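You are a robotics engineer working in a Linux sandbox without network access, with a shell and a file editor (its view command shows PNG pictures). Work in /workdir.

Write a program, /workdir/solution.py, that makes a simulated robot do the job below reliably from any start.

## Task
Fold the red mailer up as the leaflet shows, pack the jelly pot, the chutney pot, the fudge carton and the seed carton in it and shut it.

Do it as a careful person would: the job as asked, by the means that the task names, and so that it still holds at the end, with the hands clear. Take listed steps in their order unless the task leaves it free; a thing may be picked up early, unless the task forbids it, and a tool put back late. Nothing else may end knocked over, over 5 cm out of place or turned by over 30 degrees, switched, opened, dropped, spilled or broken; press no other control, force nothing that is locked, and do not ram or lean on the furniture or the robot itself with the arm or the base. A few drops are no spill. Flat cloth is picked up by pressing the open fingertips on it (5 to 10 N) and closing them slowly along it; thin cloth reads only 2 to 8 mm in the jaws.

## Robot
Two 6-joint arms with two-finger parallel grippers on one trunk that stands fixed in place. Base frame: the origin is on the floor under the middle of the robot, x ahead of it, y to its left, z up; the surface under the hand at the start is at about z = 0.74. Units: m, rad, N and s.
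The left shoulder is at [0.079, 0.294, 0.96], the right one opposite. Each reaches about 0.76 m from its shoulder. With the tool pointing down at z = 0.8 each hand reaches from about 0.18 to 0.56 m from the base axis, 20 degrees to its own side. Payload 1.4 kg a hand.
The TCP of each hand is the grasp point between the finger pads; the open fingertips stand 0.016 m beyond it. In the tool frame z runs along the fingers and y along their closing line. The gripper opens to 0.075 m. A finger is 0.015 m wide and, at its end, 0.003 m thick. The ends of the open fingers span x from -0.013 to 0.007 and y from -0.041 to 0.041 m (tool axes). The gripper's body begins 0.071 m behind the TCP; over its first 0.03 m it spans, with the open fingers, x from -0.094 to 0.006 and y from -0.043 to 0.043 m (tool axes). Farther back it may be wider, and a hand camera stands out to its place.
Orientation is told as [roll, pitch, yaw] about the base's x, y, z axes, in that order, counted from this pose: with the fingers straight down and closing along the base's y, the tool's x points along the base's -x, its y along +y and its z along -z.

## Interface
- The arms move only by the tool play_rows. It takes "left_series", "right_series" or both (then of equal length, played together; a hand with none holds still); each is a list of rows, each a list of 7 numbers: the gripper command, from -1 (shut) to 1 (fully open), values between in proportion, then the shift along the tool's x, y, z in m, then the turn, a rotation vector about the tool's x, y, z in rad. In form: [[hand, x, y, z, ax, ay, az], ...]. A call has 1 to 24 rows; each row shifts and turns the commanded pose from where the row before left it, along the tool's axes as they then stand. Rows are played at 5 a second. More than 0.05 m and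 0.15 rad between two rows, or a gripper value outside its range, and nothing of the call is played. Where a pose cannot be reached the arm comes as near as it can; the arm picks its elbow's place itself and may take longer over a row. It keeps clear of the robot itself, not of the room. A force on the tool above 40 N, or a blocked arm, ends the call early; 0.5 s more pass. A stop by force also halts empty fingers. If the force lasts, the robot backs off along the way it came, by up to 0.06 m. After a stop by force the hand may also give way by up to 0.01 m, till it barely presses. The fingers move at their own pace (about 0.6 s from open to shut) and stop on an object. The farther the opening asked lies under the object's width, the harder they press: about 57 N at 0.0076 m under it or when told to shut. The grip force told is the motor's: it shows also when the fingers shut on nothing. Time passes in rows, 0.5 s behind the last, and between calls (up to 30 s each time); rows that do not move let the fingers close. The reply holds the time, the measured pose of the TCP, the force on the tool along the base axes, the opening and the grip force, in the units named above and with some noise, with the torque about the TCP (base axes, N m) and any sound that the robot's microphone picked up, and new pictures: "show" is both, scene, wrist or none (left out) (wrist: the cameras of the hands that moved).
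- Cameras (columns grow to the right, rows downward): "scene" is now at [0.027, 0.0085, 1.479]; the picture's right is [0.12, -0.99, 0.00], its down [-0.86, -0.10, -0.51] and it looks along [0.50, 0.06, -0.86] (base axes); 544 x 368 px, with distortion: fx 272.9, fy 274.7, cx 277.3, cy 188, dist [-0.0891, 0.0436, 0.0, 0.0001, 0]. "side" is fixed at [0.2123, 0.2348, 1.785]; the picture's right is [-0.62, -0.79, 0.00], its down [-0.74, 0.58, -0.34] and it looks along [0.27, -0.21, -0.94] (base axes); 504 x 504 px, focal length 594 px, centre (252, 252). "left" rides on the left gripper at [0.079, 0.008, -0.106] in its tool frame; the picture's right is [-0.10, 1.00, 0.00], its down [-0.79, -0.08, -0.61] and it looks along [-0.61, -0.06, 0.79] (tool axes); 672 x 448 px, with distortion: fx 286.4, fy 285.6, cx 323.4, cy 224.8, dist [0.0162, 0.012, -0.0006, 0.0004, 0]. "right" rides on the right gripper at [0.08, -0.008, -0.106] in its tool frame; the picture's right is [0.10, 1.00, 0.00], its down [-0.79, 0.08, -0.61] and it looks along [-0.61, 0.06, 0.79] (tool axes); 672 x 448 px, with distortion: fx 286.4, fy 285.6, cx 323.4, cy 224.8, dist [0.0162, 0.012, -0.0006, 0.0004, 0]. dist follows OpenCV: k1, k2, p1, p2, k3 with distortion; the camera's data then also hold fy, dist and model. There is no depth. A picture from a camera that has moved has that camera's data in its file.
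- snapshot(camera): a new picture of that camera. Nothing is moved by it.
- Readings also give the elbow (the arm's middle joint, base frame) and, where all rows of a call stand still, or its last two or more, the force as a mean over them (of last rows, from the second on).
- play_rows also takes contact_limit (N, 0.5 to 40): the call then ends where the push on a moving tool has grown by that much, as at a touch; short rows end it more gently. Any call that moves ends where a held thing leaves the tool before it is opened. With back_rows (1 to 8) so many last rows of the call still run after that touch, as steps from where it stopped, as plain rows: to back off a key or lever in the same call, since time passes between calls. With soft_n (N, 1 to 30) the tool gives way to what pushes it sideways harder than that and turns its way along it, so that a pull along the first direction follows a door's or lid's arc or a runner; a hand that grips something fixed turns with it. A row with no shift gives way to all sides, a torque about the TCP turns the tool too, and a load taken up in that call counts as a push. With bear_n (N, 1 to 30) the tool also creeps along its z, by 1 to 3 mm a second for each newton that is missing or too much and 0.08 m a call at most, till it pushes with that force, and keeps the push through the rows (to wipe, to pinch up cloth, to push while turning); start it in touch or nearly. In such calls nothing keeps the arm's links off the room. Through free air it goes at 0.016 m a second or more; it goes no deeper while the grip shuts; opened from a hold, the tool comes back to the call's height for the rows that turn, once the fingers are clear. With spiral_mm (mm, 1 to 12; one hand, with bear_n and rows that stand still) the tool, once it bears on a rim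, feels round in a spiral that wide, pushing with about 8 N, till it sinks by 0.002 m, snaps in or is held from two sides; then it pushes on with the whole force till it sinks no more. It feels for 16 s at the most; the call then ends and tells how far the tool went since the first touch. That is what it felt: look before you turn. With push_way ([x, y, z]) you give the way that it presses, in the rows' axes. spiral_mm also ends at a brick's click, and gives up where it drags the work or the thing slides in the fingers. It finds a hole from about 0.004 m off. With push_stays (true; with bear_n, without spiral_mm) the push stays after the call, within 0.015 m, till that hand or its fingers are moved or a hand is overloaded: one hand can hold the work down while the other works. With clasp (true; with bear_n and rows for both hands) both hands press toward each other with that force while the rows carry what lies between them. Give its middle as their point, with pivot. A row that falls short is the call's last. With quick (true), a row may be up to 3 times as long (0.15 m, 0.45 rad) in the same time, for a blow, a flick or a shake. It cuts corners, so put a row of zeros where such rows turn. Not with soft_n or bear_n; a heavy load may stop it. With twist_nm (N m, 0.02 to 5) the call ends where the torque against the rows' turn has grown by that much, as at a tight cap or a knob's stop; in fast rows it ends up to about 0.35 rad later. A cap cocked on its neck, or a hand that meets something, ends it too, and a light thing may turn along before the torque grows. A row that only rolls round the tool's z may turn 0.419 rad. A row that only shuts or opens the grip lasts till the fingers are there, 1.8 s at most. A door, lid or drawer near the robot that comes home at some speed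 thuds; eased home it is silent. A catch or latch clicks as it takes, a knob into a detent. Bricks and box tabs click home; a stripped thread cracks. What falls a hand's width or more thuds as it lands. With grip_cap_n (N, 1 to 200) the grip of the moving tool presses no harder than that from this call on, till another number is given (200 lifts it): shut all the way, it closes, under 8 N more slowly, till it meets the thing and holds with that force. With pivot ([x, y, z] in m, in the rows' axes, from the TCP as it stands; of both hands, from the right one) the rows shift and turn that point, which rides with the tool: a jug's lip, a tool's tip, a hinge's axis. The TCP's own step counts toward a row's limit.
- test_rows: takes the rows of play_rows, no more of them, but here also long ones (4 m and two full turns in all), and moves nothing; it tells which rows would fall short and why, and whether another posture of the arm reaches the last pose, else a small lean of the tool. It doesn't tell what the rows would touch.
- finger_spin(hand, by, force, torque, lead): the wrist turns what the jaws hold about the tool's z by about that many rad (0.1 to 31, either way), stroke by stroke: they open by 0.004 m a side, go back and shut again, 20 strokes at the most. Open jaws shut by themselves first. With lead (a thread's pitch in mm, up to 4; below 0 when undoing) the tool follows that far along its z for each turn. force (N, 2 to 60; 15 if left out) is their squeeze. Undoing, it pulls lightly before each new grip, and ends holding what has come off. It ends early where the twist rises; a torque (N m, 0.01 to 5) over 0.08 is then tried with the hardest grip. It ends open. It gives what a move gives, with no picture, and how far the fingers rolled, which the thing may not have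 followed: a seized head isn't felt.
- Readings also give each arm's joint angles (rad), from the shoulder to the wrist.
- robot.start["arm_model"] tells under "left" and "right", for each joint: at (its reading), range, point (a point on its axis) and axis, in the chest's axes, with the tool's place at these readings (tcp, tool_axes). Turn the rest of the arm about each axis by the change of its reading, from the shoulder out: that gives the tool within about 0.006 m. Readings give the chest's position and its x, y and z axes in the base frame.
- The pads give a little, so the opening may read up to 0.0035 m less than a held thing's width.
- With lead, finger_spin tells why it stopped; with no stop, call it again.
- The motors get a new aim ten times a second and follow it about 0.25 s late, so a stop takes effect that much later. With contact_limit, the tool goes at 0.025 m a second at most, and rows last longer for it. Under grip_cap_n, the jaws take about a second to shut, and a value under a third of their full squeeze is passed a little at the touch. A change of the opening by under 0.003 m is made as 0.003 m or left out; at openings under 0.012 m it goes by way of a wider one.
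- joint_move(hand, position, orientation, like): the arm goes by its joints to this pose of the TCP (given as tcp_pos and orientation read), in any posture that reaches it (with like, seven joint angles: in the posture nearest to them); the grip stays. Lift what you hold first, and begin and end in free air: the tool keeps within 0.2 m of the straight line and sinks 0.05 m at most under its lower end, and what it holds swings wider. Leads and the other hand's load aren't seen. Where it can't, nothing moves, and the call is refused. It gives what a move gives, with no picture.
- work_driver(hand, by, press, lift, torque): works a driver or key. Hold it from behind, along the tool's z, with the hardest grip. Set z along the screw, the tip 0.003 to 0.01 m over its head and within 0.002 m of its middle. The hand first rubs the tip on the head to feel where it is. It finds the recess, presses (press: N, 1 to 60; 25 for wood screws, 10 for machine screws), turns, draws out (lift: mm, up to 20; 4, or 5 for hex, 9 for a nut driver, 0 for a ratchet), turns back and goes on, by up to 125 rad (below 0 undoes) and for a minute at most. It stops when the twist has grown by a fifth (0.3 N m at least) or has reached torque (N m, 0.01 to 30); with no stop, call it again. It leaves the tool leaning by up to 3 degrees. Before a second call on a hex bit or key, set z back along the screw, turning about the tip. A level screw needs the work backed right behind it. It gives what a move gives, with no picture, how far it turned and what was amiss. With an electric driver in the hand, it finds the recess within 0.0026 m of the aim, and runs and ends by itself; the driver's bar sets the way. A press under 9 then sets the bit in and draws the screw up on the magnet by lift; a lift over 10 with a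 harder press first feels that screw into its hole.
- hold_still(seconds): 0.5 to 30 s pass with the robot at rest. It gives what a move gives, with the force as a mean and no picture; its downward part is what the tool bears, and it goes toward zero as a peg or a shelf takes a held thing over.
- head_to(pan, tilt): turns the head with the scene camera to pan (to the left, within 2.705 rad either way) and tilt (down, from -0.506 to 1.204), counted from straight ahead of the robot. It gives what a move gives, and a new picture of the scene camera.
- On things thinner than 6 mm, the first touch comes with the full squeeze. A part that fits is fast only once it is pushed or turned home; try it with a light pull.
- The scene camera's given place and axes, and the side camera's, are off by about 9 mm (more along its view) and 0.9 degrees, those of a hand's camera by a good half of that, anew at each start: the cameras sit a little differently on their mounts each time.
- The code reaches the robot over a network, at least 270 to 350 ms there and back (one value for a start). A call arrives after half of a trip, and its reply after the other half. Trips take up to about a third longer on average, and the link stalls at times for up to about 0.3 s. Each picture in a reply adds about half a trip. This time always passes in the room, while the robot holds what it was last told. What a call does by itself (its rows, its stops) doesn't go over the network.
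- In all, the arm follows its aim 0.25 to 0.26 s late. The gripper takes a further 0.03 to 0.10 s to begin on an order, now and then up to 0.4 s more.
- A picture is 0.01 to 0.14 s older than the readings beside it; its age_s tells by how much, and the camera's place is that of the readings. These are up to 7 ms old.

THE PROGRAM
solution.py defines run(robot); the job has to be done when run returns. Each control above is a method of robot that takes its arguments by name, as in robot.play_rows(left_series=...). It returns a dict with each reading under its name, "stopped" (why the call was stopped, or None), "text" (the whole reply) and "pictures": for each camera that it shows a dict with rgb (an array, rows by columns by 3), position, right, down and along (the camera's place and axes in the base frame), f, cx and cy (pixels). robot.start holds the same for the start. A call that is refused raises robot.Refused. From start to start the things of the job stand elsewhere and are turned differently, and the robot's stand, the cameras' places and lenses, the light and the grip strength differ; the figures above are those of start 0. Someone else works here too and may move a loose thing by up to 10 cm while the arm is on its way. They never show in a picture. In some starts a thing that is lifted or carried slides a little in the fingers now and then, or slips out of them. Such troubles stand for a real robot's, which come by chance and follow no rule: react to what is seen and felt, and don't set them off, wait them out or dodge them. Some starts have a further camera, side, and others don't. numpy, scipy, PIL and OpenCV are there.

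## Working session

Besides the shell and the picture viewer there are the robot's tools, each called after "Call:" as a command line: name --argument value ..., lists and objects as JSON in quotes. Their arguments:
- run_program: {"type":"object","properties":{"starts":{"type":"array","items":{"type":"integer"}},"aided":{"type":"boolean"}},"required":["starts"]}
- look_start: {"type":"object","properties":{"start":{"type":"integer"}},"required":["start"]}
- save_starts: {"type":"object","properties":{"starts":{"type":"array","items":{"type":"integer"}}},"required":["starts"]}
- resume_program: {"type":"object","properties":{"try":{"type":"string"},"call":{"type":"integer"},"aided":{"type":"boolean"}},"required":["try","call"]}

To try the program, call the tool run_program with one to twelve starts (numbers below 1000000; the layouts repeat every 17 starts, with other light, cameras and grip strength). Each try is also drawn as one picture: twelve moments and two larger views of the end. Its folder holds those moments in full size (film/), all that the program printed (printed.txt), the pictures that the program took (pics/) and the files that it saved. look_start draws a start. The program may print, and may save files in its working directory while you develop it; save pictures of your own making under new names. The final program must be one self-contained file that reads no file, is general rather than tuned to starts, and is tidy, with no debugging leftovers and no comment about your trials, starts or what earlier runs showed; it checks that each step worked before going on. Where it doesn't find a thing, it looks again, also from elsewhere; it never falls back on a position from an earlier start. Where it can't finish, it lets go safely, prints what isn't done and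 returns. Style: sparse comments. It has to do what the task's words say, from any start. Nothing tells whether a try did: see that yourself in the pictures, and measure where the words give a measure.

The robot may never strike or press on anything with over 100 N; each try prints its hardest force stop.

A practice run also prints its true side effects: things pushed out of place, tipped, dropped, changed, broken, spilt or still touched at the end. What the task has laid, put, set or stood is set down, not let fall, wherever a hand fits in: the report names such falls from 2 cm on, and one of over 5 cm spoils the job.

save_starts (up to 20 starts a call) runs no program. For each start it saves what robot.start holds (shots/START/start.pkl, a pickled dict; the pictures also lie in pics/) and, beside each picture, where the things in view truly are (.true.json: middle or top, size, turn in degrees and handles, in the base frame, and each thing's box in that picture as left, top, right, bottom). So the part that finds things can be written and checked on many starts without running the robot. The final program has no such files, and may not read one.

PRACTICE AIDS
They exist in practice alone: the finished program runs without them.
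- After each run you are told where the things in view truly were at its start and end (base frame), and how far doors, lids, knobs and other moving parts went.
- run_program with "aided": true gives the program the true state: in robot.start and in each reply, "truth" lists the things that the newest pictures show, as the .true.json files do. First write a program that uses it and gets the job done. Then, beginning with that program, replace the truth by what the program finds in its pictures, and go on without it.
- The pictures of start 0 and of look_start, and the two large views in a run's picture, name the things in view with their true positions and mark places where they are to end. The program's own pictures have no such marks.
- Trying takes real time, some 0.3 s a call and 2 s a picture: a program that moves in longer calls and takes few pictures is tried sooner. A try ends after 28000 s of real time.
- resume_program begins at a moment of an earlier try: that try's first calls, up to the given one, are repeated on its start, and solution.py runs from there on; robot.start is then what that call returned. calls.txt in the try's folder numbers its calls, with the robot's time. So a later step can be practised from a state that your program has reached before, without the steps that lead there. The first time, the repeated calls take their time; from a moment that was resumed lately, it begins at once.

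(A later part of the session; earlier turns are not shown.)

```bash
cd /workdir && cat src/kin.py src/motion.py
```

```text
import re
from contextlib import suppress

import numpy as np
import cv2
from scipy.spatial.transform import Rotation as Rot

R0 = np.diag([-1., 1., -1.])
SIDE = {'left': 1., 'right': -1.}
Q_LO = np.array([-2.583, -1.536, 0.035, -1.536, 0.035, -2.059])
Q_HI = np.array([3.019, 2.059, 3.054, 1.536, 3.107, 2.059])
# What the calibration finds: each camera's shift and turn on its mount, then its arm's errors (see fk).
OFF = {camera: np.zeros(18) for camera in ('left', 'right', 'scene')}
AS_TOLD = np.zeros(18)


def vec(*a):
    return np.array(a, float)


TABLE = .74
U, V, UP = np.eye(3)


def unit(v):
    v = np.asarray(v, float)
    return v / np.linalg.norm(v)


def rotv(v):
    return cv2.Rodrigues(np.asarray(v, float))[0]


def logr(R):
    return Rot.from_matrix(R).as_rotvec()


def rx(deg):
    return rotv([np.radians(deg), 0, 0])


def ry(deg):
    return rotv([0, np.radians(deg), 0])


def rz(deg):
    return rotv([0, 0, np.radians(deg)])


def wrap(a, half=np.pi):
    return (a + half) % (2 * half) - half


def arm_errors(hand, off):
    """The true joint angles less their readings, and the turn and shift of the whole arm."""
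    off = OFF[hand] if off is None else off
    foot, R = vec(.06, .3 * SIDE[hand], .96), rotv(off[15:])
    return off[6:12], R, foot - R @ foot + off[12:15]


def fk(hand, q, links=False, off=None):
    """The TCP pose for joint angles (one set or many), and on request each joint's place and axis."""
    s, (zero, R, t), out = SIDE[hand], arm_errors(hand, off), []
    pts = [(.06, .3 * s, .96), (.08, .3 * s, .96), (.08, .3 * s, 1.224), (.325, .3 * s, 1.284),
           (.399, .3 * s, 1.284), (.399, .3 * s, 1.284)]
    axes = [(0, 0, -s), (0, 1, 0), (0, 1, 0), (0, 1, 0), (0, 0, s), (-s, 0, 0)]
    for p, (x, y, z), d in zip(np.array(pts), axes, (q + zero - [0, 0, np.pi / 2, 0, np.pi / 2, 0]).T):
        K, at = np.array([[0, -z, y], [z, 0, -x], [-y, x, 0]]), R @ p + t
        R = R @ (np.eye(3) + np.sin(d)[..., None, None] * K + (1 - np.cos(d))[..., None, None] * (K @ K))
        t = at - R @ p
        out.append((R @ p + t, R @ vec(x, y, z)))
    pose = R @ vec(.5653, .3 * s, 1.24) + t, R @ np.array([[0, 0, 1.], [0, 1, 0], [-1, 0, 0]])
    return (*pose, out) if links else pose


def ik(hand, p, R, off=None):
    """Joint angles for a TCP pose and the least room left to a joint's end (rad, below 0: out of reach)."""
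    s, (zero, A, t) = SIDE[hand], arm_errors(hand, off)
    p, R = A.T @ (p - t), A.T @ R
    w = p + R @ vec(-.044, 0, -.1663) - vec(.06, .3 * s, .96)
    az = np.arctan2(w[1], w[0])
    T = rotv([0, 0, -az]) @ R
    z = T[:, 2]
    side = np.arcsin(np.clip(z[1], -1, 1))
    pitch = np.arctan2(-z[2], z[0])
    X = rotv([0, 0, -side]) @ rotv([0, -pitch, 0]) @ T[:, 1]
    roll = np.arctan2(X[2], X[1])
    r, h = np.hypot(w[0], w[1]) - .02 - .074 * np.cos(pitch), w[2] + .074 * np.sin(pitch)
    a, b, d = .264, np.hypot(.245, .06), np.hypot(r, h)
    over = max(0., d - (a + b))
    d = min(d, a + b - 1e-9)
    q2 = np.arctan2(r, h) - np.arccos(np.clip((a * a + d * d - b * b) / (2 * a * d), -1, 1))
    q3 = np.pi - np.arccos(np.clip((a * a + b * b - d * d) / (2 * a * b), -1, 1)) + np.arctan2(.06, .245)
    q = vec(-s * az, q2, q3, pitch - q2 - q3 + np.pi / 2, np.pi / 2 + s * side, -s * roll) - zero
    room = min((q - Q_LO).min(), (Q_HI - q).min(), q[2] - .45 - 10 * over)
    return q, room


def jacobian(hand, q, point):
    links = fk(hand, q, True)[2]
    return np.array([np.r_[np.cross(a, point - o), a] for o, a in links]).T


KP = vec(80, 80, 80, 10, 10, 10)


def loaded(hand, p, R, point, force):
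    """The command under which the soft arm stands at p, R while its point pushes with that force."""
    q = ik(hand, p, R)[0]
    return fk(hand, q + jacobian(hand, q, point)[:3].T @ force / KP)


TIP = vec(0, 0, .016)
OPEN = .075
PLAY = np.radians([.18, .04, .03, .03, .05, .07])
LEAD = np.radians([.17, .6, .4, .28, .37, .3]) + PLAY


def sd(deg):
    return np.sin(np.radians(deg))


def cd(deg):
    return np.cos(np.radians(deg))


def tool(tip, along, camera, at=TIP):
    """The TCP pose that puts the hand's point `at` on tip, with the fingers along and the camera toward camera."""
    z = unit(along)
    x = unit(camera - z * (z @ camera))
    R = np.c_[x, np.cross(z, x), z]
    return tip - R @ at, R


class Trouble(Exception):
    """The job cannot go on."""


class Mishap(Trouble):
    """A step went wrong and may be tried again."""


class Arms:
    """Plays ways, lists of (position, axes) or (position, axes, opening), leading each joint by its friction."""

    def __init__(self, robot):
        self.robot, self.now, self.clicks = robot, robot.start, 0
        self.aim, self.sent, self.lead, self.trail = {}, {}, {}, {hand: [] for hand in SIDE}
        for hand in SIDE:
            self.anew(hand)
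        self.gap = {h: min(OPEN, self.opening(h)) for h in SIDE}

    def anew(self, hand):
        self.lead[hand] = np.zeros(6)
        self.aim[hand], self.sent[hand] = self.pose(hand), self.reading(hand)

    def note(self, reply):
        self.now = reply
        self.clicks += str(reply.get('heard')).count('click')

    def reading(self, hand):
        return (np.array(self.now[hand + '_tcp_pos'], float),
                Rot.from_euler('xyz', self.now[hand + '_orientation']).as_matrix() @ R0)

    def joints(self, hand):
        return ik(hand, *self.reading(hand), off=AS_TOLD)[0] - PLAY * self.lead[hand] / LEAD

    def pose(self, hand):
        return fk(hand, self.joints(hand))

    def point(self, hand, at=TIP):
        p, R = self.pose(hand)
        return p + R @ at

    def opening(self, hand):
        return self.now[hand + '_finger_gap']

    def _steps(self, ways, step, turn):
        at = {h: (*self.aim[h], self.gap[h]) for h in ways}
        out = {h: [] for h in ways}
        for k in range(max(len(w) for w in ways.values())):
            to = {h: (*w[min(k, len(w) - 1)], at[h][2])[:3] for h, w in ways.items()}
            spin = {h: logr(at[h][1].T @ to[h][1]) for h in ways}
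            n = max(max(np.linalg.norm(to[h][0] - at[h][0]) / step, np.linalg.norm(spin[h]) / turn) for h in ways)
            n = max(1, int(np.ceil(n - 1e-6)))
            for h in ways:
                (p, R, _), (p1, R1, gap) = at[h], to[h]
                a, b = p + R @ TIP, p1 + R1 @ TIP
                for f in np.arange(1, n + 1) / n:
                    Rf = R @ rotv(spin[h] * f)
                    out[h].append((a + (b - a) * f - Rf @ TIP, Rf, gap))
            at = to
        return out

    def _row(self, hand, p, R, gap):
        q = ik(hand, p, R)[0]
        self.lead[hand] = np.clip(self.lead[hand] + np.clip(2 * (q - ik(hand, *self.aim[hand])[0]), -LEAD, LEAD), -LEAD, LEAD)
        (p0, A), (p1, B) = self.sent[hand], fk(hand, q + self.lead[hand], off=AS_TOLD)
        shift, spin = [v * min(1, most / (np.linalg.norm(v) + 1e-9)) for v, most in ((A.T @ (p1 - p0), .049), (logr(A.T @ B), .148))]
        self.aim[hand], self.gap[hand], self.sent[hand] = (p, R), gap, (p0 + A @ shift, A @ rotv(spin))
        return [float(a) for a in (np.clip(2 * gap / OPEN - 1, -1, 1), *shift, *spin)]

    def play(self, ways, step=.033, turn=.125, carrying=False, **options):
        steps, k = self._steps(ways, step, turn), 0
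        while k < len(next(iter(steps.values()))):
            series = {h + '_series': [self._row(h, *r) for r in rows[k:k + 24]] for h, rows in steps.items()}
            self.note(self.robot.play_rows(**series, **options))
            k += 24
            why = self.now['stopped'] or 'out of reach' * ('out of reach' in self.now['text'])
            if why:
                for h in SIDE:
                    if h in ways or f'({h} hand)' in why:
                        self.anew(h)
                emptied = re.search(r'in row (\d+)[^:]*: the held thing left', why)
                if carrying or not emptied:
                    raise Mishap(why.split(';')[0])
                k += int(emptied[1]) - 25
        for h in ways:
            self.trail[h].append((*self.pose(h), self.gap[h]))

    def align(self, hand):
        """Takes the place where the hand hangs in free air for the one that it was sent to."""
        self.aim[hand], self.sent[hand] = self.pose(hand), fk(hand, self.joints(hand) + self.lead[hand], off=AS_TOLD)

    def settle(self, hand, within=.002, **options):
        """Makes up, in free air, for what the hand stands off its aim."""
        for _ in range(2):
            p, R = self.aim[hand]
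            if np.linalg.norm(p + R @ TIP - self.point(hand)) > within:
                self.align(hand)
                self.move(hand, (p, R), (p, R), **options)

    def move(self, hand, *way, **options):
        self.play({hand: list(way)}, **options)

    def swing(self, hand, *corners):
        """A way through sets of joint angles, along which the joints turn evenly."""
        q0, way, self.trail[hand] = ik(hand, *self.aim[hand])[0], [], []
        for q1 in corners:
            Q = np.linspace(q0, q1, 9)
            p, R = fk(hand, Q)
            steps = np.linalg.norm(np.diff(p, axis=0), axis=1) / .031, [np.linalg.norm(logr(A.T @ B)) / .12 for A, B in zip(R, R[1:])]
            way += list(zip(*fk(hand, np.linspace(q0, q1, int(8 * np.max(steps)) + 2)[1:]))) + [fk(hand, q1)]
            q0 = q1
        return way

    def raised(self, hand, by):
        p, R = self.pose(hand)
        return p + UP * by, R

    def lacking(self, hand, tip):
        """The force that would bring the fingertips from where they are to tip."""
        J = jacobian(hand, self.joints(hand), self.point(hand))[:3]
        return np.linalg.solve(J / KP @ J.T + np.eye(3) / 1500, tip - self.point(hand))

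    def push(self, hand):
        """The force that the fingertips put on things, from how far the joints lag."""
        q = self.joints(hand)
        trust = 1 / vec(.45, 1.2, .6, .07, .07, .05)
        J = jacobian(hand, q, self.point(hand))[:3].T * trust[:, None]
        return np.linalg.lstsq(J, KP * (ik(hand, *self.sent[hand], off=AS_TOLD)[0] - self.lead[hand] - q) * trust, rcond=None)[0]
```

```bash
cd /workdir && cat src/model.py src/scene.py src/plan.py
```

```text
# The mailer. Its frame: u to the right, v toward the lid, w up from the table.
CARD = .003


def _mirror(half):
    return half + [(-u, v) for u, v in reversed(half)]


def _panels():
    notch = [(10.5 * np.sin(a), -116.5 + 10.5 * np.cos(a)) for a in np.radians([15, 45, 70, 90])]
    corner = [(62 + 25 * np.cos(a), 259.5 + 25 * np.sin(a)) for a in np.radians([0, 22, 45, 68, 90])]
    ear = [(100, 62.5), (149, 62.5), (154, 66), (154, 99.5), (128.5, 113.5), (100, 115.5)]
    out = {'base': (None, (0, 59), (-1, 0), _mirror([(103, -59), (103, 59)])),
           'front': ('base', (0, -59), (-1, 0), _mirror(notch + [(100, -116.5), (100, -59)])),
           'back': ('base', (0, 59), (1, 0), _mirror([(100, 59), (100, 117.2)])),
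           'lid': ('back', (0, 117.2), (1, 0), _mirror([(92, 117.2), (92, 232)])),
           'tuck': ('lid', (0, 232), (1, 0), _mirror([(87, 232)] + corner))}
    for s, n in ((1, 'R'), (-1, 'L')):
        for name, parent, at, poly in (
                ('fear', 'front', 100, [(u, -v) for u, v in ear]),
                ('bear', 'back', 100, ear),
                ('outer', 'base', 103, [(103, -60.5), (161.2, -60.5), (161.2, 60.5), (103, 60.5)]),
                ('top', 'outer' + n, 161.2, [(161.2, -56.5), (168, -56.5), (168, 56.5), (161.2, 56.5)]),
                ('inner', 'top' + n, 168, [(168, -56), (222.5, -53.5), (222.5, 53.5), (168, 56)]),
                ('wing', 'lid', 92, [(92, 119.5), (102, 123), (112, 131), (122, 142), (133, 157), (140, 170),
                                     (140, 208), (92, 225)])):
            out[name + n] = (parent, (s * at, 0), (0, -s), [(s * u, v) for u, v in poly])
    table = {}
    for name, (parent, at, axis, poly) in out.items():
        poly = np.array(poly, float) / 1000
        if cv2.contourArea(poly.astype(np.float32), True) < 0:
            poly = poly[::-1]
        table[name] = (parent, vec(at[0] / 1000, at[1] / 1000, CARD / 2), vec(*axis, 0), poly)
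    return table


PANELS = _panels()
NAMES = list(PANELS)
SLOTS = [np.array([(s * .093, t * .019), (s * .098, t * .019), (s * .098, t * .043), (s * .093, t * .043)])
         for s in (1, -1) for t in (1, -1)]


def frames(ang):
    """Each panel's turn and shift from the flat blank, for hinge angles in degrees; the base can tip backward."""
    out = {}
    for name, (parent, at, axis, _) in PANELS.items():
        R, t = out.get(parent, (np.eye(3), np.zeros(3)))
        J = rotv(axis * np.radians(ang.get(name, 0.)))
        out[name] = (R @ J, t + R @ (at - J @ at))
    return out


def inside(poly, pts):
    a, b = poly, np.roll(poly, -1, 0)
    x, y = pts[:, :1], pts[:, 1:2]
    cross = ((a[:, 1] > y) != (b[:, 1] > y)) & (
        x < a[:, 0] + (y - a[:, 1]) * (b[:, 0] - a[:, 0]) / (b[:, 1] - a[:, 1] + 1e-12))
    return cross.sum(1) % 2 == 1


def _edges(step=.004):
    """Points on the panels' edges: panel, the panel whose hinge it is (0 at a cut), place, outward normal."""
    rows = []
    loops = [(k, PANELS[n][3], 1) for k, n in enumerate(NAMES)]
    loops += [(0, p if cv2.contourArea(p.astype(np.float32), True) > 0 else p[::-1], -1) for p in SLOTS]
    for k, poly, sign in loops:
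        for a, b in zip(poly, np.roll(poly, -1, 0)):
            size = np.linalg.norm(b - a)
            n = max(1, int(size / step))
            out = sign * vec(b[1] - a[1], a[0] - b[0]) / size
            for p in a + np.outer((np.arange(n) + .5) / n, b - a):
                across = [max(k, i) for i, name in enumerate(NAMES) if i != k and inside(PANELS[name][3], (p + .0007 * out)[None])[0]]
                if not (abs(p[0]) > .22 and .017 < abs(p[1]) < .045):
                    rows.append((k, max(across, default=0), *p, 0, *out, 0))
    rows = np.array(rows)
    return rows[:, 0].astype(int), rows[:, 1].astype(int), rows[:, 2:5], rows[:, 5:]


EDGE_PANEL, EDGE_HINGE, EDGE_AT, EDGE_OUT = _edges()


def carried_by(hinges):
    """Which panels turn with these hinges."""
    out = {}
    for name, (parent, *_) in PANELS.items():
        out[name] = name in hinges or out.get(parent, False)
    return np.array(list(out.values()))


def first_hit(F, eye, pts, own):
    """How far along the line from the eye to each point (1: at it) another panel than its own is met."""
    hit = np.full(len(pts), np.inf)
    for k, name in enumerate(NAMES):
        R, t = F[name]
        e, P = R.T @ (eye - t), (pts - t) @ R
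        f = (np.clip(e[2], .0002, CARD - .0002) - e[2]) / (P[:, 2] - e[2] + 1e-12)
        at, poly = e[:2] + f[:, None] * (P[:, :2] - e[:2]), PANELS[name][3]
        near = np.flatnonzero((f > 0) & (f < hit) & (own != k) & (at > poly.min(0)).all(1) & (at < poly.max(0)).all(1))
        if len(near):
            near = near[inside(poly, at[near])]
            hit[near] = f[near]
    return hit


class Mailer:
    def __init__(self, o, yaw, ang=None):
        self.o, self.yaw, self.ang = np.array(o, float), float(yaw), {**dict.fromkeys(NAMES, 0.), **(ang or {})}
        self.R = rz(self.yaw)

    def moved(self, x=0., y=0., yaw=0., **hinges):
        return Mailer(self.o + (x, y, 0), self.yaw + yaw, {k: a + hinges.get(k, 0.) for k, a in self.ang.items()})

    def world(self, pts):
        return self.o + np.asarray(pts, float) @ self.R.T

    def local(self, pts):
        return (np.asarray(pts, float) - self.o) @ self.R


def place(F, panel, flat):
    R, t = np.array([F[n][0] for n in NAMES]), np.array([F[n][1] for n in NAMES])
    return np.einsum('nij,nj->ni', R[panel], flat) + t[panel]


def tints(colour):
    return -np.diff(np.log(colour + 6), axis=-1)


def wood_tint(view):
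    """The table's tint and brightness in this picture."""
    colour, seen = top_view(view, np.arange(.3, .6, .01), np.arange(-.55, .55, .01), TABLE)
    colour = colour[seen & (redness(colour) < .45) & (tints(colour)[..., 1] > .25)]
    return (np.median(tints(colour), 0), np.median(colour[:, 1])) if len(colour) > 20 else (vec(.25, .45), 110.)


class Table:
    """The top's near and side edges, and the two ends of the leaflet's foot."""

    def __init__(self, view, cell=.004):
        xs, ys = np.arange(.1, .9, cell), np.arange(-.8, .8, cell)
        colour, seen = top_view(view, xs, ys, TABLE)
        tint, bright = wood_tint(view)
        off, lit = tints(colour) - tint, colour[..., 1] / bright
        wood = (np.abs(off) < (.1, .17)).all(2) & (lit > .3)
        pale = (off[..., 1] < -.2) & (lit > .9)
        seen &= redness(colour) < RED

        def edge(places, wood, lit, seen):
            """The first of the places where the wood ends or suddenly gets darker."""
            both = seen[3:] & seen[:-3]
            gone = ((~wood[3:] | (lit[3:] < .75 * lit[:-3])) & both).sum(1) > .6 * np.maximum(both.sum(1), 16)
            return places[2 + np.argmax(np.r_[gone[:-1], True])]

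        rows, columns = np.flatnonzero(xs < .37)[::-1], np.abs(ys) < .4
        self.near = edge(xs[rows], *[a[rows][:, columns] for a in (wood, lit, seen)])
        rows = (xs > .35) & (xs < .8)
        self.left, self.right = [edge(ys[c], *[a[rows].T[c] for a in (wood, lit, seen)])
                                 for c in (np.flatnonzero(ys > .47), np.flatnonzero(ys < -.47)[::-1])]
        pale &= (xs > .5)[:, None] & (ys < self.left - .03) & (ys > self.right + .03)
        _, parts, stats, _ = cv2.connectedComponentsWithStats(pale.astype(np.uint8))
        self.foot = np.array([(.9, self.right), (.9, self.left)])
        if len(stats) > 1 and stats[1:, 4].max() * cell ** 2 > .008:
            sheet = parts == 1 + stats[1:, 4].argmax()
            hull = cv2.convexHull(np.argwhere(sheet))[:, 0] * cell + (xs[0], ys[0])
            hull = cv2.approxPolyDP(hull.astype(np.float32), .012, True)[:, 0]
            ends = [e for e in np.stack([hull, np.roll(hull, 1, 0)], 1) if abs(e[0, 1] - e[1, 1]) > .2]
            if ends:
                self.foot = min(ends, key=lambda e: e[:, 0].sum()).astype(float)
                self.foot = self.foot[self.foot[:, 1].argsort()]

    def far(self, y):
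        """How far ahead the top is free."""
        (x0, y0), (x1, y1) = self.foot
        return np.interp(y, (y0 - .1, y0 - .03, y1 + .03, y1 + .1), (.9, x0, x1, .9))

    def holds(self, p, rim=0.):
        x, y = p[..., 0], p[..., 1]
        return (x > self.near + rim) & (x < self.far(y) - rim) & (y < self.left - rim) & (y > self.right + rim)


# Length, width, height; the label's half sizes; the tints of the rim round it and of the sides, against the wood.
GOODS = {'jelly pot': ((.044, .044, .032), (.0165, .0165), (-.06, .17), (-.03, .2)),
         'chutney pot': ((.044, .044, .032), (.0165, .0165), (-.5, .02), (-.35, .05)),
         'fudge carton': ((.06, .034, .02), (.025, .0115), (-.18, -.25), (-.1, -.14)),
         'seed carton': ((.056, .038, .018), (.023, .012), (-.42, -.07), (-.32, .04))}
LABEL = (-.22, -.355)


def outline(name, half, yaw):
    turn = np.radians(np.arange(0, 360, 15))
    shape = np.c_[np.cos(turn), np.sin(turn)] if 'pot' in name else np.array([(1, 1), (1, -1), (-1, -1), (-1, 1)])
    return (shape * half) @ rz(yaw)[:2, :2].T


def match_good(view, name, near, reach=.02, cell=.00125):
    """How badly a good's picture fits near a point (0: perfectly, 1: like bare wood), its place and its yaw."""
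    (length, width, height), label, rim, sides = GOODS[name]
    half, top = int(.062 / cell), near + UP * height
    grid = np.arange(-half - int(reach / cell), half + int(reach / cell) + 1) * cell
    colour, seen = top_view(view, top[0] + grid, top[1] + grid, top[2])
    tint = np.clip(tints(colour) - wood_tint(view)[0], -.55, .3)
    picture = np.dstack([tint, (tint ** 2).sum(2), np.ones(seen.shape)]) * (seen & (redness(colour) < RED + .1))[..., None]
    foot, blur = (view.p - top)[:2] * height / (view.p[2] - near[2]), np.linalg.norm(view.p - top) / view.f[0] / cell

    def paint(layers):
        drawn = np.zeros((2 * half + 1, 2 * half + 1, 2), np.float32)
        for points, value in layers:
            cv2.fillConvexPoly(drawn, cv2.convexHull(np.round((points[:, ::-1] / cell + half) * 16).astype(np.int32)), value, shift=4)
        return drawn

    def at(yaw):
        shape, around = [outline(name, (length / 2 + d, width / 2 + d), yaw) for d in (0, .007)]
        skirt = np.r_[shape, shape + foot * (.25 if 'pot' in name else 1)]
        model = cv2.GaussianBlur(paint([(skirt, sides), (shape, rim), (outline(name, label, yaw), LABEL)]), (0, 0), .9 * blur)
        layers = [(np.r_[around, around + foot], 0 if 'pot' in name else 1)]
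        window = paint(layers + [(np.r_[shape, around - .007 * unit(foot)], 1)])[..., :1]
        strength = (model ** 2).sum(2, keepdims=True)
        weights = np.dstack([-2 * model, np.ones(window.shape), .4 * strength]) * window / (strength * window).sum()
        miss = .6 + cv2.matchTemplate(picture.astype(np.float32), weights.astype(np.float32), cv2.TM_CCORR)
        i, j = np.unravel_index(miss.argmin(), miss.shape)
        return miss[i, j], near + (grid[i + half], grid[j + half], 0), yaw

    best = min(map(at, [0] if 'pot' in name else range(0, 180, 15)), key=lambda b: b[0])
    return best if 'pot' in name else min(map(at, best[2] + np.arange(-8, 9, 2)), key=lambda b: b[0])


def within_reach(p):
    return np.hypot(p[0] - .06, abs(p[1]) - .3) < .68


def find_goods(view, table, names, cell=.003):
    """The places and yaws of those of the named goods that the picture shows on the table."""
    xs, ys = np.arange(table.near, .8, cell), np.arange(table.right, table.left, cell)
    colour, seen = top_view(view, xs, ys, TABLE + .025)
    tint, bright = wood_tint(view)
    pale = seen & (tints(colour)[..., 1] < tint[1] - .17) & (colour[..., 1] > .8 * bright) & (redness(colour) < tint[0] - .08)
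    _, _, stats, middles = cv2.connectedComponentsWithStats(cv2.morphologyEx(pale.astype(np.uint8), cv2.MORPH_CLOSE, np.ones((3, 3))))
    spots = [vec(xs[int(i)], ys[int(j)], TABLE) for (j, i), area in zip(middles, stats[:, 4] * cell ** 2) if 2e-4 < area < .005]
    tries = [(*match_good(view, name, spot, cell=.002), name) for spot in spots if table.holds(spot, .015) and within_reach(spot) for name in names]
    found = {}
    for miss, at, yaw, name in sorted(tries, key=lambda t: t[0]):
        if miss < .35 and name not in found and all(np.linalg.norm(at - other) > .036 for other, _ in found.values()):
            found[name] = at, yaw
    return found


# Solids are boxes with rounded edges: middle, axes, half sizes, rounding.
TOP = (vec(.6, 0, TABLE - .1), np.eye(3), vec(.45, .9, .1), 0)
TRUNK = (vec(.03, 0, .885), np.eye(3), vec(.13, .4, .045), .012)
NEIGHBOURS = [(vec(.5, s * .95, TABLE), np.eye(3), vec(.5, .28, .15), 0) for s in (1, -1)]
LINKS = ((2, 3, .045), (3, 4, .04))
LEVER = vec(.42, .42, .36, .25, .2, .12)
MARGIN = .02


def bounds(points, R, rounding=0.):
    low, high = (points @ R).min(0), (points @ R).max(0)
    return R @ (low + high) / 2, R, (high - low) / 2, rounding


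def panel_solids(m):
    out = {}
    for name, (R, t) in frames(m.ang).items():
        flat = np.array([(u, v, w) for u, v in PANELS[name][3] for w in (0, CARD)])
        out[name] = bounds(m.world(flat @ R.T + t), m.R @ R)
    return out


def good_solid(name, at, yaw):
    size = vec(*GOODS[name][0])
    return at + UP * size[2] / 2, rz(yaw), size / 2, 0


def leaflet_solid(foot):
    across = unit(np.r_[foot[1] - foot[0], 0])
    slope = unit(np.cross(across, UP) + UP)
    ends = np.c_[foot, [TABLE, TABLE]] + np.outer((-.02, .02), across)
    return bounds(np.r_[ends, ends + .35 * slope], np.c_[slope, across, np.cross(slope, across)], .004)


def arm_solids(hand, q, gap):
    """An arm as the other one must avoid it; the robot itself keeps the two further apart than they could be."""
    p, R, links = fk(hand, q, True)
    out = [bounds(hull, R, .004 if k < 4 else .018) for k, hull in enumerate(hand_hulls(p, R, gap))]
    for i, j, radius in ((1, 2, .05), *LINKS):
        along = unit(links[j][0] - links[i][0])
        axes = np.c_[along, links[1][1], np.cross(along, links[1][1])]
        out.append(bounds(np.array([links[i][0], links[j][0]]), axes, radius + .018))
    return out


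def hand_points(gap):
    out = []
    for hull in hand_hulls(np.zeros(3), np.eye(3), gap):
        grid = hull.reshape(2, 2, 2, 3)
        for axis in range(3):
            ends = np.moveaxis(grid, axis, 0)
            n = int(np.linalg.norm(ends[1] - ends[0], axis=-1).max() / .027) + 2
            grid = np.moveaxis(np.linspace(ends[0], ends[1], n), 0, axis)
        out.append(grid.reshape(-1, 3))
    return np.vstack(out)


class Space:
    """The room that a hand has among solids; load: points of what it holds, in the tool's frame."""

    def __init__(self, hand, gap, solids, load=()):
        self.hand, self.points = hand, np.vstack([hand_points(gap), *load])
        self.radii = np.r_[np.full(len(self.points), .002), np.repeat([r for *_, r in LINKS], 6)]
        self.middle, self.axes, self.half, self.rounding = map(np.array, zip(*solids))

    def gaps(self, Q):
        """The distance from each solid, for each set of joint angles."""
        p, R, links = fk(self.hand, Q, True)
        arm = [np.linspace(links[i][0], links[j][0], 6, axis=1) for i, j, _ in LINKS]
        pts = np.concatenate([p[:, None] + self.points @ R.transpose(0, 2, 1), *arm], 1).astype(np.float32)
        out = []
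        for middle, axes, half in zip(self.middle, self.axes, self.half):
            beyond = np.maximum(np.abs((pts - middle) @ axes) - half, 0)
            out.append((np.sqrt(np.einsum('...i,...i', beyond, beyond)) - self.radii).min(1))
        return np.array(out).T - self.rounding

    def room(self, *poses):
        """The least room, in m, that the hand has at these poses; a joint's end counts too."""
        Q, free = zip(*[ik(self.hand, *pose[:2]) for pose in poses])
        return min(self.gaps(np.array(Q)).min(), .2 * (min(free) - .02))

    def route(self, q0, q1):
        """The corners of a short free way in joint space, or None. Near its ends it may pass closer."""
        hand, ends, rng = self.hand, np.array([q0, q1]), np.random.default_rng(0)
        tight, tips = self.gaps(ends), fk(hand, ends)[0]
        tight = np.minimum(.7 * tight, tight - .001)

        def between(a, b, step):
            return np.linspace(a, b, int(np.linalg.norm((b - a) * LEVER) / step) + 2)[1:]

        def toward(a, b):
            """The free part of the straight way from a to b, and whether that is all of it."""
            Q = between(a, b, .012)
            gone = np.linalg.norm(fk(hand, Q)[0][:, None] - tips, axis=2)
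            free = (self.gaps(Q) > np.minimum((tight + .25 * gone[..., None]).min(1), MARGIN)).all(1)
            return (Q, True) if free.all() else (Q[:max(0, free.argmin() - 1)], False)

        def grow(tree, target):
            way = min(tree, key=lambda way: np.linalg.norm((way[-1] - target) * LEVER))
            Q, there = toward(way[-1], target)
            tree += [way + [q] for q in Q[::-1][::5][::-1]]
            return there

        def shortened(way):
            out, left = way[:1], [q for a, b in zip(way, way[1:]) for q in between(a, b, .04)]
            while left:
                k = next((k for k in range(len(left) - 1, 0, -1) if toward(out[-1], left[k])[1]), 0)
                out, left = out + [left[k]], left[k + 1:]
            return out

        if toward(q0, q1)[1]:
            return [q1]
        trees = [[q0]], [[q1]]
        backs = [(k, *ik(hand, p + way * d, R)) for d in (.05, .11, .18) for k, (p, R) in enumerate(zip(*fk(hand, ends)))
                 for way in (UP, -R[:, 2], vec(0, SIDE[hand], .3))]
        spread = np.linspace(.05, .2, 300)[:, None] * (1, .7, .7, .7, .7, .4) / LEVER
        Q = q0 + (q1 - q0) * rng.uniform(0, 1, (300, 1)) + rng.normal(0, spread)
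        Q = np.clip(Q, np.maximum(Q_LO + .06, (-9, -9, .55, -9, -9, -9)), Q_HI - .06)
        for k, target in [(k, q) for k, q, room in backs if room > .03] + [(i % 2, q) for i, q in enumerate(Q)]:
            grow(trees[k], target)
            if grow(trees[1 - k], trees[k][-1][-1]):
                return shortened(shortened(trees[0][-1] + trees[1][-1][-2::-1])[::-1])[-2::-1]
        return None
```

```bash
cd /workdir && cat src/track.py
```

```text
def hand_hulls(p, R, gap):
    """Convex pieces that cover a gripper with its camera."""
    out = []
    for s in (-1, 1):
        rings = [[(x, s * (gap / 2 + y), z) for x in xs for y in (0, thick)] for xs, thick, z in
                 (((.006, -.005), .003, .016), ((.006, -.028), .008, -.008), ((.006, -.075), .028, -.06))]
        out += [rings[0] + rings[1], rings[1] + rings[2]]
    wide = max(.045, gap / 2 + .028)
    for xs, ys, zs in (((-.1, .008), (-wide, wide), (-.092, -.056)), ((-.075, -.013), (-.031, .031), (-.2, -.09)),
                       ((.07, .105), (-.022, .022), (-.135, -.1)), ((-.02, .08), (-.012, .012), (-.14, -.118))):
        out.append([(x, y, z) for x in xs for y in ys for z in zs])
    return [p + np.array(h) @ R.T for h in out]


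def arm_hulls(hand, q):
    links = fk(hand, q, True)[2]
    ball = np.array([(x, y, z) for x in (-1, 0, 1) for y in (-1, 0, 1) for z in (-1, 0, 1) if x or y or z], float)
    ball /= np.linalg.norm(ball, axis=1, keepdims=True)
    return [np.r_[links[i][0] + ball * r, links[i + 1][0] + ball * r] for i, r in ((1, .06), (2, .065), (3, .058))]


def redness(c):
    return np.log((c[..., 0] + 6) / (c[..., 1] + 6))


class View:
    """A picture, with its camera's true place p and axes R."""

    def __init__(self, name, pic, arms):
        self.name, self.rgb = name, np.asarray(pic['rgb'])
        self.img = cv2.GaussianBlur(self.rgb.astype(np.float32), (0, 0), .6)
        self.h, self.w = self.rgb.shape[:2]
        self.f = vec(pic['f'], pic.get('fy', pic['f']))
        self.c = vec(pic['cx'], pic['cy']) - .5
        self.k = np.array(pic.get('dist', np.zeros(5)), float)
        self.arms = {h: (arms.joints(h), arms.opening(h)) for h in SIDE}
        p, R = np.array(pic['position'], float), Rot.from_matrix(np.c_[pic['right'], pic['down'], pic['along']]).as_matrix()
        o, A = arms.reading(name) if name in SIDE else (0, np.eye(3))
        self.told = A.T @ (p - o), A.T @ R
        self.refresh()

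    def mount(self, off):
        p, R = self.told
        return p + R @ off[:3], R @ rotv(off[3:6])

    def camera(self, off):
        p, R = self.mount(off)
        o, A = fk(self.name, self.arms[self.name][0], off=off) if self.name in SIDE else (0, np.eye(3))
        return o + A @ p, A @ R

    def refresh(self):
        """Places the camera, and marks as blind what the robot hides."""
        self.p, self.R = self.camera(OFF[self.name])
        mask = np.zeros((self.h, self.w), np.uint8)
        for hand, (q, gap) in self.arms.items():
            hulls = hand_hulls(*fk(hand, q), gap)
            for hull in hulls[:5] if hand == self.name else hulls + arm_hulls(hand, q):
                Q = (hull - self.p) @ self.R
                if (Q[:, 2] > .02).sum() > 2:
                    px = np.clip(self.pixels(Q[Q[:, 2] > .02]), -3000, 3000)
                    cv2.fillConvexPoly(mask, cv2.convexHull(px.astype(np.int32)), 1)
        self.blind = cv2.dilate(mask, np.ones((9, 9), np.uint8))

    def pixels(self, Q):
        xy = Q[..., :2] / np.maximum(Q[..., 2:], 1e-3)
        r2 = np.minimum((xy ** 2).sum(-1, keepdims=True), 3.)
        k1, k2, p1, p2, k3 = self.k
        tang = 2 * xy * (xy @ vec(p2, p1))[..., None] + r2 * vec(p2, p1)
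        return (xy * (1 + r2 * (k1 + r2 * (k2 + r2 * k3))) + tang) * self.f + self.c

    def project(self, P):
        return self.pixels((P - self.p) @ self.R)

    def on_level(self, px, z):
        K = np.array([[self.f[0], 0, self.c[0]], [0, self.f[1], self.c[1]], [0, 0, 1]])
        xy = cv2.undistortPoints(np.asarray(px, float).reshape(-1, 1, 2), K, self.k).reshape(-1, 2)
        d = np.c_[xy, np.ones(len(xy))] @ self.R.T
        return self.p + d * ((z - self.p[2]) / d[:, 2:])

    def sample(self, px, img=None):
        grid = px.astype(np.float32).reshape(len(px), -1, 2)
        img = self.img if img is None else img
        out = cv2.remap(img, grid, None, cv2.INTER_LINEAR, borderMode=cv2.BORDER_CONSTANT, borderValue=(1, 1, 1))
        return out.reshape(px.shape[:-1] + img.shape[2:])

    def sees(self, px):
        return self.sample(px, self.blind) == 0


def visible_edges(view, m, panels):
    """The edge points that the view shows: panel, place on the blank, pixel, normal, pixels between points,
    and whether more card lies behind."""
    F, eye, bend = frames(m.ang), m.local(view.p), np.r_[0, [m.ang[n] for n in NAMES[1:]]][EDGE_HINGE]
    k = np.flatnonzero(panels[EDGE_PANEL] & ((EDGE_HINGE == 0) | (np.abs(bend) > 25)))
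    panel, out = EDGE_PANEL[k], EDGE_OUT[k]
    up = np.array([(F[n][0].T @ (eye - F[n][1]))[2] > CARD / 2 for n in NAMES])[panel]
    flat = EDGE_AT[k] + CARD * np.outer(up, UP) + out * (.0024 * (.5 - up) * sd(bend[k]))[:, None]
    P, beyond, further = [place(F, panel, flat + d) for d in (0, .001 * out, .004 * np.cross(UP, out))]
    px = view.project(m.world(P))
    across, along = view.project(m.world(beyond)) - px, view.project(m.world(further)) - px
    size = np.linalg.norm(along, axis=1) + 1e-9
    n = along[:, ::-1] * (1, -1) / size[:, None]
    width = (n * across).sum(1)
    ok = np.flatnonzero(view.sees(px) & (np.abs(width) > .03 * size) & ((m.world(P) - view.p) @ view.R[:, 2] > .04))
    hit = first_hit(F, eye, beyond[ok], panel[ok])
    ok, backed = ok[hit > .999], np.isfinite(hit[hit > .999])
    return panel[ok], flat[ok], px[ok], (n * np.sign(width)[:, None])[ok], size[ok], backed


def match_edges(view, m, reach, panels):
    """Looks across each visible edge for the end of the red or, with card behind it, for a step in the shade."""
    panel, flat, px, n, size, backed = visible_edges(view, m, panels)
    if not len(panel):
        return None
    s = np.arange(-reach - 4, reach + 4.1, .5)
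    col = view.sample(px[:, None] + s[:, None] * n[:, None])
    red, shade = np.cumsum([np.clip((redness(col) - RED) / .25 + .5, 0, 1), np.log(col[..., 0] + 6)], 2)
    i = np.arange(8, len(s) - 8)
    within = (red[:, i - 1] - red[:, i - 7]) / 6
    step = np.abs(shade[:, i + 4] - shade[:, i] - shade[:, i - 1] + shade[:, i - 5]) / 4
    score = within - (red[:, i + 3] - red[:, i]) / 3
    score = np.maximum(score, backed[:, None] * within * .9 * np.tanh(step / .2))
    near = score * np.exp(-.25 * (s[i] / max(reach, 3)) ** 2)
    k, best = np.arange(len(panel)), near.argmax(1)
    j = i[best]
    a, b = col[k, j - 5], col[k, j + 4]
    mix = ((col[k[:, None], j[:, None] + np.arange(-5, 5)] - b[:, None]) * (a - b)[:, None]).sum(2)
    mix = np.clip(mix / (((a - b) ** 2).sum(1)[:, None] + 1e-6), 0, 1)
    found = px + (s[j] - 2.75 + .5 * mix.sum(1))[:, None] * n
    good = (score[k, best] > .5) & view.sees(found + 3 * n)
    close = (score * np.exp(-.5 * (s[i] / np.clip(size / 2, 1.2, 5)[:, None]) ** 2)).max(1)
    support = (close - .4 - .6 * (1 - within.max(1))) @ np.minimum(size / 4, 1)
    return dict(panel=panel[good], flat=flat[good], px=found[good], n=n[good], tried=panel, support=support)


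def support(m, views, panels):
    """How well the pictures bear out the edges of these panels."""
    matches = [match_edges(v, m, 3 if v.name == 'scene' else 8, panels) for v in views]
    return sum(e['support'] for e in matches if e)


ALL = carried_by(['base'])
RED = .6
SURE = .5
APEX = vec(.006, .0012, .016)
OFF_SD = np.r_[.007, .007, .009, np.radians([.6, .6, .6, .7, .5, .6, 2, 2, 2.3]), .007, .005, .003, np.radians([.8, .8, .1])]
JITTER_SD = np.r_[[.0008] * 3, np.radians([.16] * 3)]


def fingertips(views):
    """The pixels of a hand's two open fingertips: the tops of what stays grey in all its pictures."""
    view, out = views[0], []
    warm = np.mean([v.img[..., 0] - .6 * v.img[..., 2] for v in views], 0)
    for guess in view.pixels((open_tips(view) - view.told[0]) @ view.told[1]):
        corner = guess.astype(int) - (55, 60)
        crop = warm[corner[1]:corner[1] + 130, corner[0]:corner[0] + 110]
        level = np.percentile(crop, (4, 70)).mean()
        fine = cv2.resize(crop, None, fx=4, fy=4, interpolation=cv2.INTER_CUBIC) < level
        parts = cv2.connectedComponents(fine.astype(np.uint8))[1]
        body = parts == np.bincount(parts[-8:][fine[-8:]], minlength=2).argmax()
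        top = np.argmax(body.sum(1) >= 8)
        if top < 8 or not 8 < body[top + 24:top + 25].sum() < 80:
            return None
        out.append(corner + (vec(np.nonzero(body[top:top + 12])[1].mean() + .5, top) / 4 - .5))
    return np.array(out)


def open_tips(view):
    return np.array([APEX * (1, s, 1) + (0, s * view.arms[view.name][1] / 2, 0) for s in (-1, 1)])


def fit(m, views, free, reaches=(14, 8, 4, 3), tips=None, panels=ALL):
    """Fits the mailer's free values (name: how far each may be off) to its edges in the views.
    With tips, each hand's fingertip pixels, it also fits OFF."""
    cameras = [] if tips is None else sorted({v.name for v in views})
    n, k = len(free), len(free) + 18 * len(cameras)
    sd = np.r_[list(free.values()), np.tile(OFF_SD, len(cameras)), np.tile(JITTER_SD, len(views))]
    x, eye = np.zeros(len(sd)), np.eye(len(sd))
    at = {name: np.arange(18) + n + 18 * i for i, name in enumerate(cameras)}
    for name in cameras:
        x[at[name]] = OFF[name]

    def mailer(x):
        return m.moved(**dict(zip(free, x)))

    def aim(i, x):
        v, y = views[i], x[k + 6 * i:k + 6 * i + 6]
        p, R = v.camera(x[at[v.name]] if cameras else OFF[v.name])
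        return p + R @ (y[:3] - np.cross(y[3:], (0, 0, .14))), R @ rotv(y[3:])

    def miss(v, e, P, p, R):
        return ((v.pixels((P - p) @ R) - e['px']) * e['n']).sum(1)

    def tip_miss(v, x):
        p, R = v.mount(x[at[v.name]])
        return (v.pixels((open_tips(v) - p) @ R) - tips[v.name]).ravel()

    for reach in reaches:
        for i, v in enumerate(views):
            if cameras:
                OFF[v.name][:] = x[at[v.name]]
                v.refresh()
            v.p, v.R = aim(i, x)
            v.edges = match_edges(v, mailer(x), reach, panels)
        for scale in (reach / 2, reach / 4, max(reach / 8, .6)):
            H, g = np.diag(1 / sd ** 2), x / sd ** 2
            shapes = [(s, frames(s.ang)) for s in [mailer(x)] + [mailer(x + eye[j] * sd[j] * 1e-3) for j in range(n)]]
            for i, v in enumerate(views):
                if v.edges and len(v.edges['px']):
                    e, own = v.edges, np.r_[at.get(v.name, []), k + 6 * i + np.arange(6)].astype(int)
                    P, *others = [s.world(place(F, e['panel'], e['flat'])) for s, F in shapes]
                    here = aim(i, x)
                    r = e['miss'] = miss(v, e, P, *here)
                    J = [miss(v, e, Q, *here) for Q in others] + [miss(v, e, P, *aim(i, x + eye[j] * sd[j] * 1e-3)) for j in own]
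                    own = np.r_[np.arange(n), own]
                    J = (np.array(J) - r).T / (sd[own] * 1e-3)
                    w = 1 / (1 + (r / scale) ** 2) ** 2 / max(2 * scale, 2.5) ** 2
                    H[np.ix_(own, own)] += J.T @ (J * w[:, None])
                    g[own] += J.T @ (r * w)
            for name in tips or ():
                v, own = next(v for v in views if v.name == name), at[name]
                r = tip_miss(v, x)
                J = (np.array([tip_miss(v, x + eye[j] * sd[j] * 1e-3) for j in own]) - r).T / (sd[own] * 1e-3)
                H[np.ix_(own, own)] += J.T @ J / 1.2 ** 2
                g[own] += J.T @ r / 1.2 ** 2
            x = x - np.linalg.solve(H, g)
    for name in cameras:
        OFF[name][:] = x[at[name]]
    out = mailer(x)
    out.spread = dict(zip(free, np.sqrt(np.diag(np.linalg.inv(H)))))
    out.hits, out.tried = np.zeros(len(NAMES)), np.zeros(len(NAMES))
    for i, v in enumerate(views):
        v.jitter = x[k + 6 * i:k + 6 * i + 6]  #D
        if v.edges and len(v.edges['px']):
            out.hits += np.bincount(v.edges['panel'][np.abs(v.edges['miss']) < 1.5], minlength=len(NAMES))
            out.tried += np.bincount(v.edges['tried'], minlength=len(NAMES))
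    out.share = out.hits.sum() / max(out.tried.sum(), 100)
    return out


def top_view(view, xs, ys, z):
    """The picture laid on a level, rows along x and columns along y, and where it shows that level."""
    px = view.project(np.stack(np.broadcast_arrays(xs[:, None], ys, z), -1))
    return view.sample(px), view.sees(px)


def find_blank(view, cell=.005):
    xs, ys = np.arange(-.1, .95, cell), np.arange(-.65, .65, cell)
    colour, seen = top_view(view, xs, ys, TABLE + CARD)
    red = (np.where(redness(colour) > RED, 1, -1) * seen).astype(np.float32)
    best, half = (0, None), int(.32 / cell)
    for yaw in range(-180, 180, 4):
        shape = np.zeros((2 * half + 1,) * 2, np.uint8)
        for *_, poly in PANELS.values():
            cv2.fillPoly(shape, [np.round((poly @ rz(yaw)[:2, :2].T)[:, ::-1] / cell + half).astype(np.int32)], 1)
        weights = 2. * shape - cv2.dilate(shape, np.ones((9, 9), np.uint8))
        _, score, _, (j, i) = cv2.minMaxLoc(cv2.matchTemplate(red, weights.astype(np.float32), cv2.TM_CCORR))
        if score / np.abs(weights).sum() > best[0]:
            best = score / np.abs(weights).sum(), Mailer((xs[i + half], ys[j + half], TABLE), yaw)
    return best[1] if best[0] > .45 else None


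def adjust(m, views, before, expected, known):
    """Seeks the hinges that were worked on between where they stood and where they should stand, then fits all."""
    moved = carried_by(expected)
    if expected:
        m = max((m.moved(**{n: f * (before[n] - a) for n, a in expected.items()}) for f in np.arange(0, 1.01, .1)),
                key=lambda m: support(m, views, moved))
    for name in [name for name in expected if 'top' not in name]:
        panels, low, high = carried_by([name]), *sorted((before[name], expected[name]))
        turns = np.arange(low - 15, high + 20, 2 if panels.sum() > 3 else 4) - m.ang[name]
        m = max((m.moved(**{name: t}) for t in turns),
                key=lambda m: support(m, views, panels) - 3 * np.tanh(abs(m.ang[name] - expected[name]) / 35))
    free = {name: 5 if name in expected or abs(a) > 3 else .7 for name, a in m.ang.items()
            if name in expected or name not in known}
    m = fit(m, views, dict(x=.01, y=.01, yaw=3, **free), (9, 5, 3))
    m.support = support(m, views, ALL)
    return m


def track(m, views, guesses, known):
    """The mailer as the views show it, from how it was and from guesses of what its hinges stand at now.
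    It is sought all round if it isn't about where it was."""
    def placed(angles, shift=(0, 0), loose=1):
        moved = carried_by(angles)
        guess = Mailer(m.o, m.yaw, {**m.ang, **angles}).moved(*shift)
        return fit(guess, views[:1], dict(x=.01 * loose, y=.01 * loose, yaw=4 * loose), (12, 8, 4)[loose == 1:],
                   panels=ALL if moved.sum() > 8 else ~moved)

    found = [adjust(placed(angles), views, m.ang, angles, known) for angles in guesses]
    if max(f.share for f in found) < SURE:
        grid = np.arange(-.09, .1, .03)
        for angles in guesses:
            others = [placed(angles, (x, y), 3) for x in grid for y in grid]
            others.sort(key=lambda o: -support(o, views[:1], ALL))
            others = [o for k, o in enumerate(others) if all(np.linalg.norm(o.o - p.o) > .006 for p in others[:k])]
            found += [adjust(o, views, m.ang, angles, known) for o in others[:3]]
    return max(found, key=lambda f: f.support - 150 * np.linalg.norm(f.o - m.o))
```

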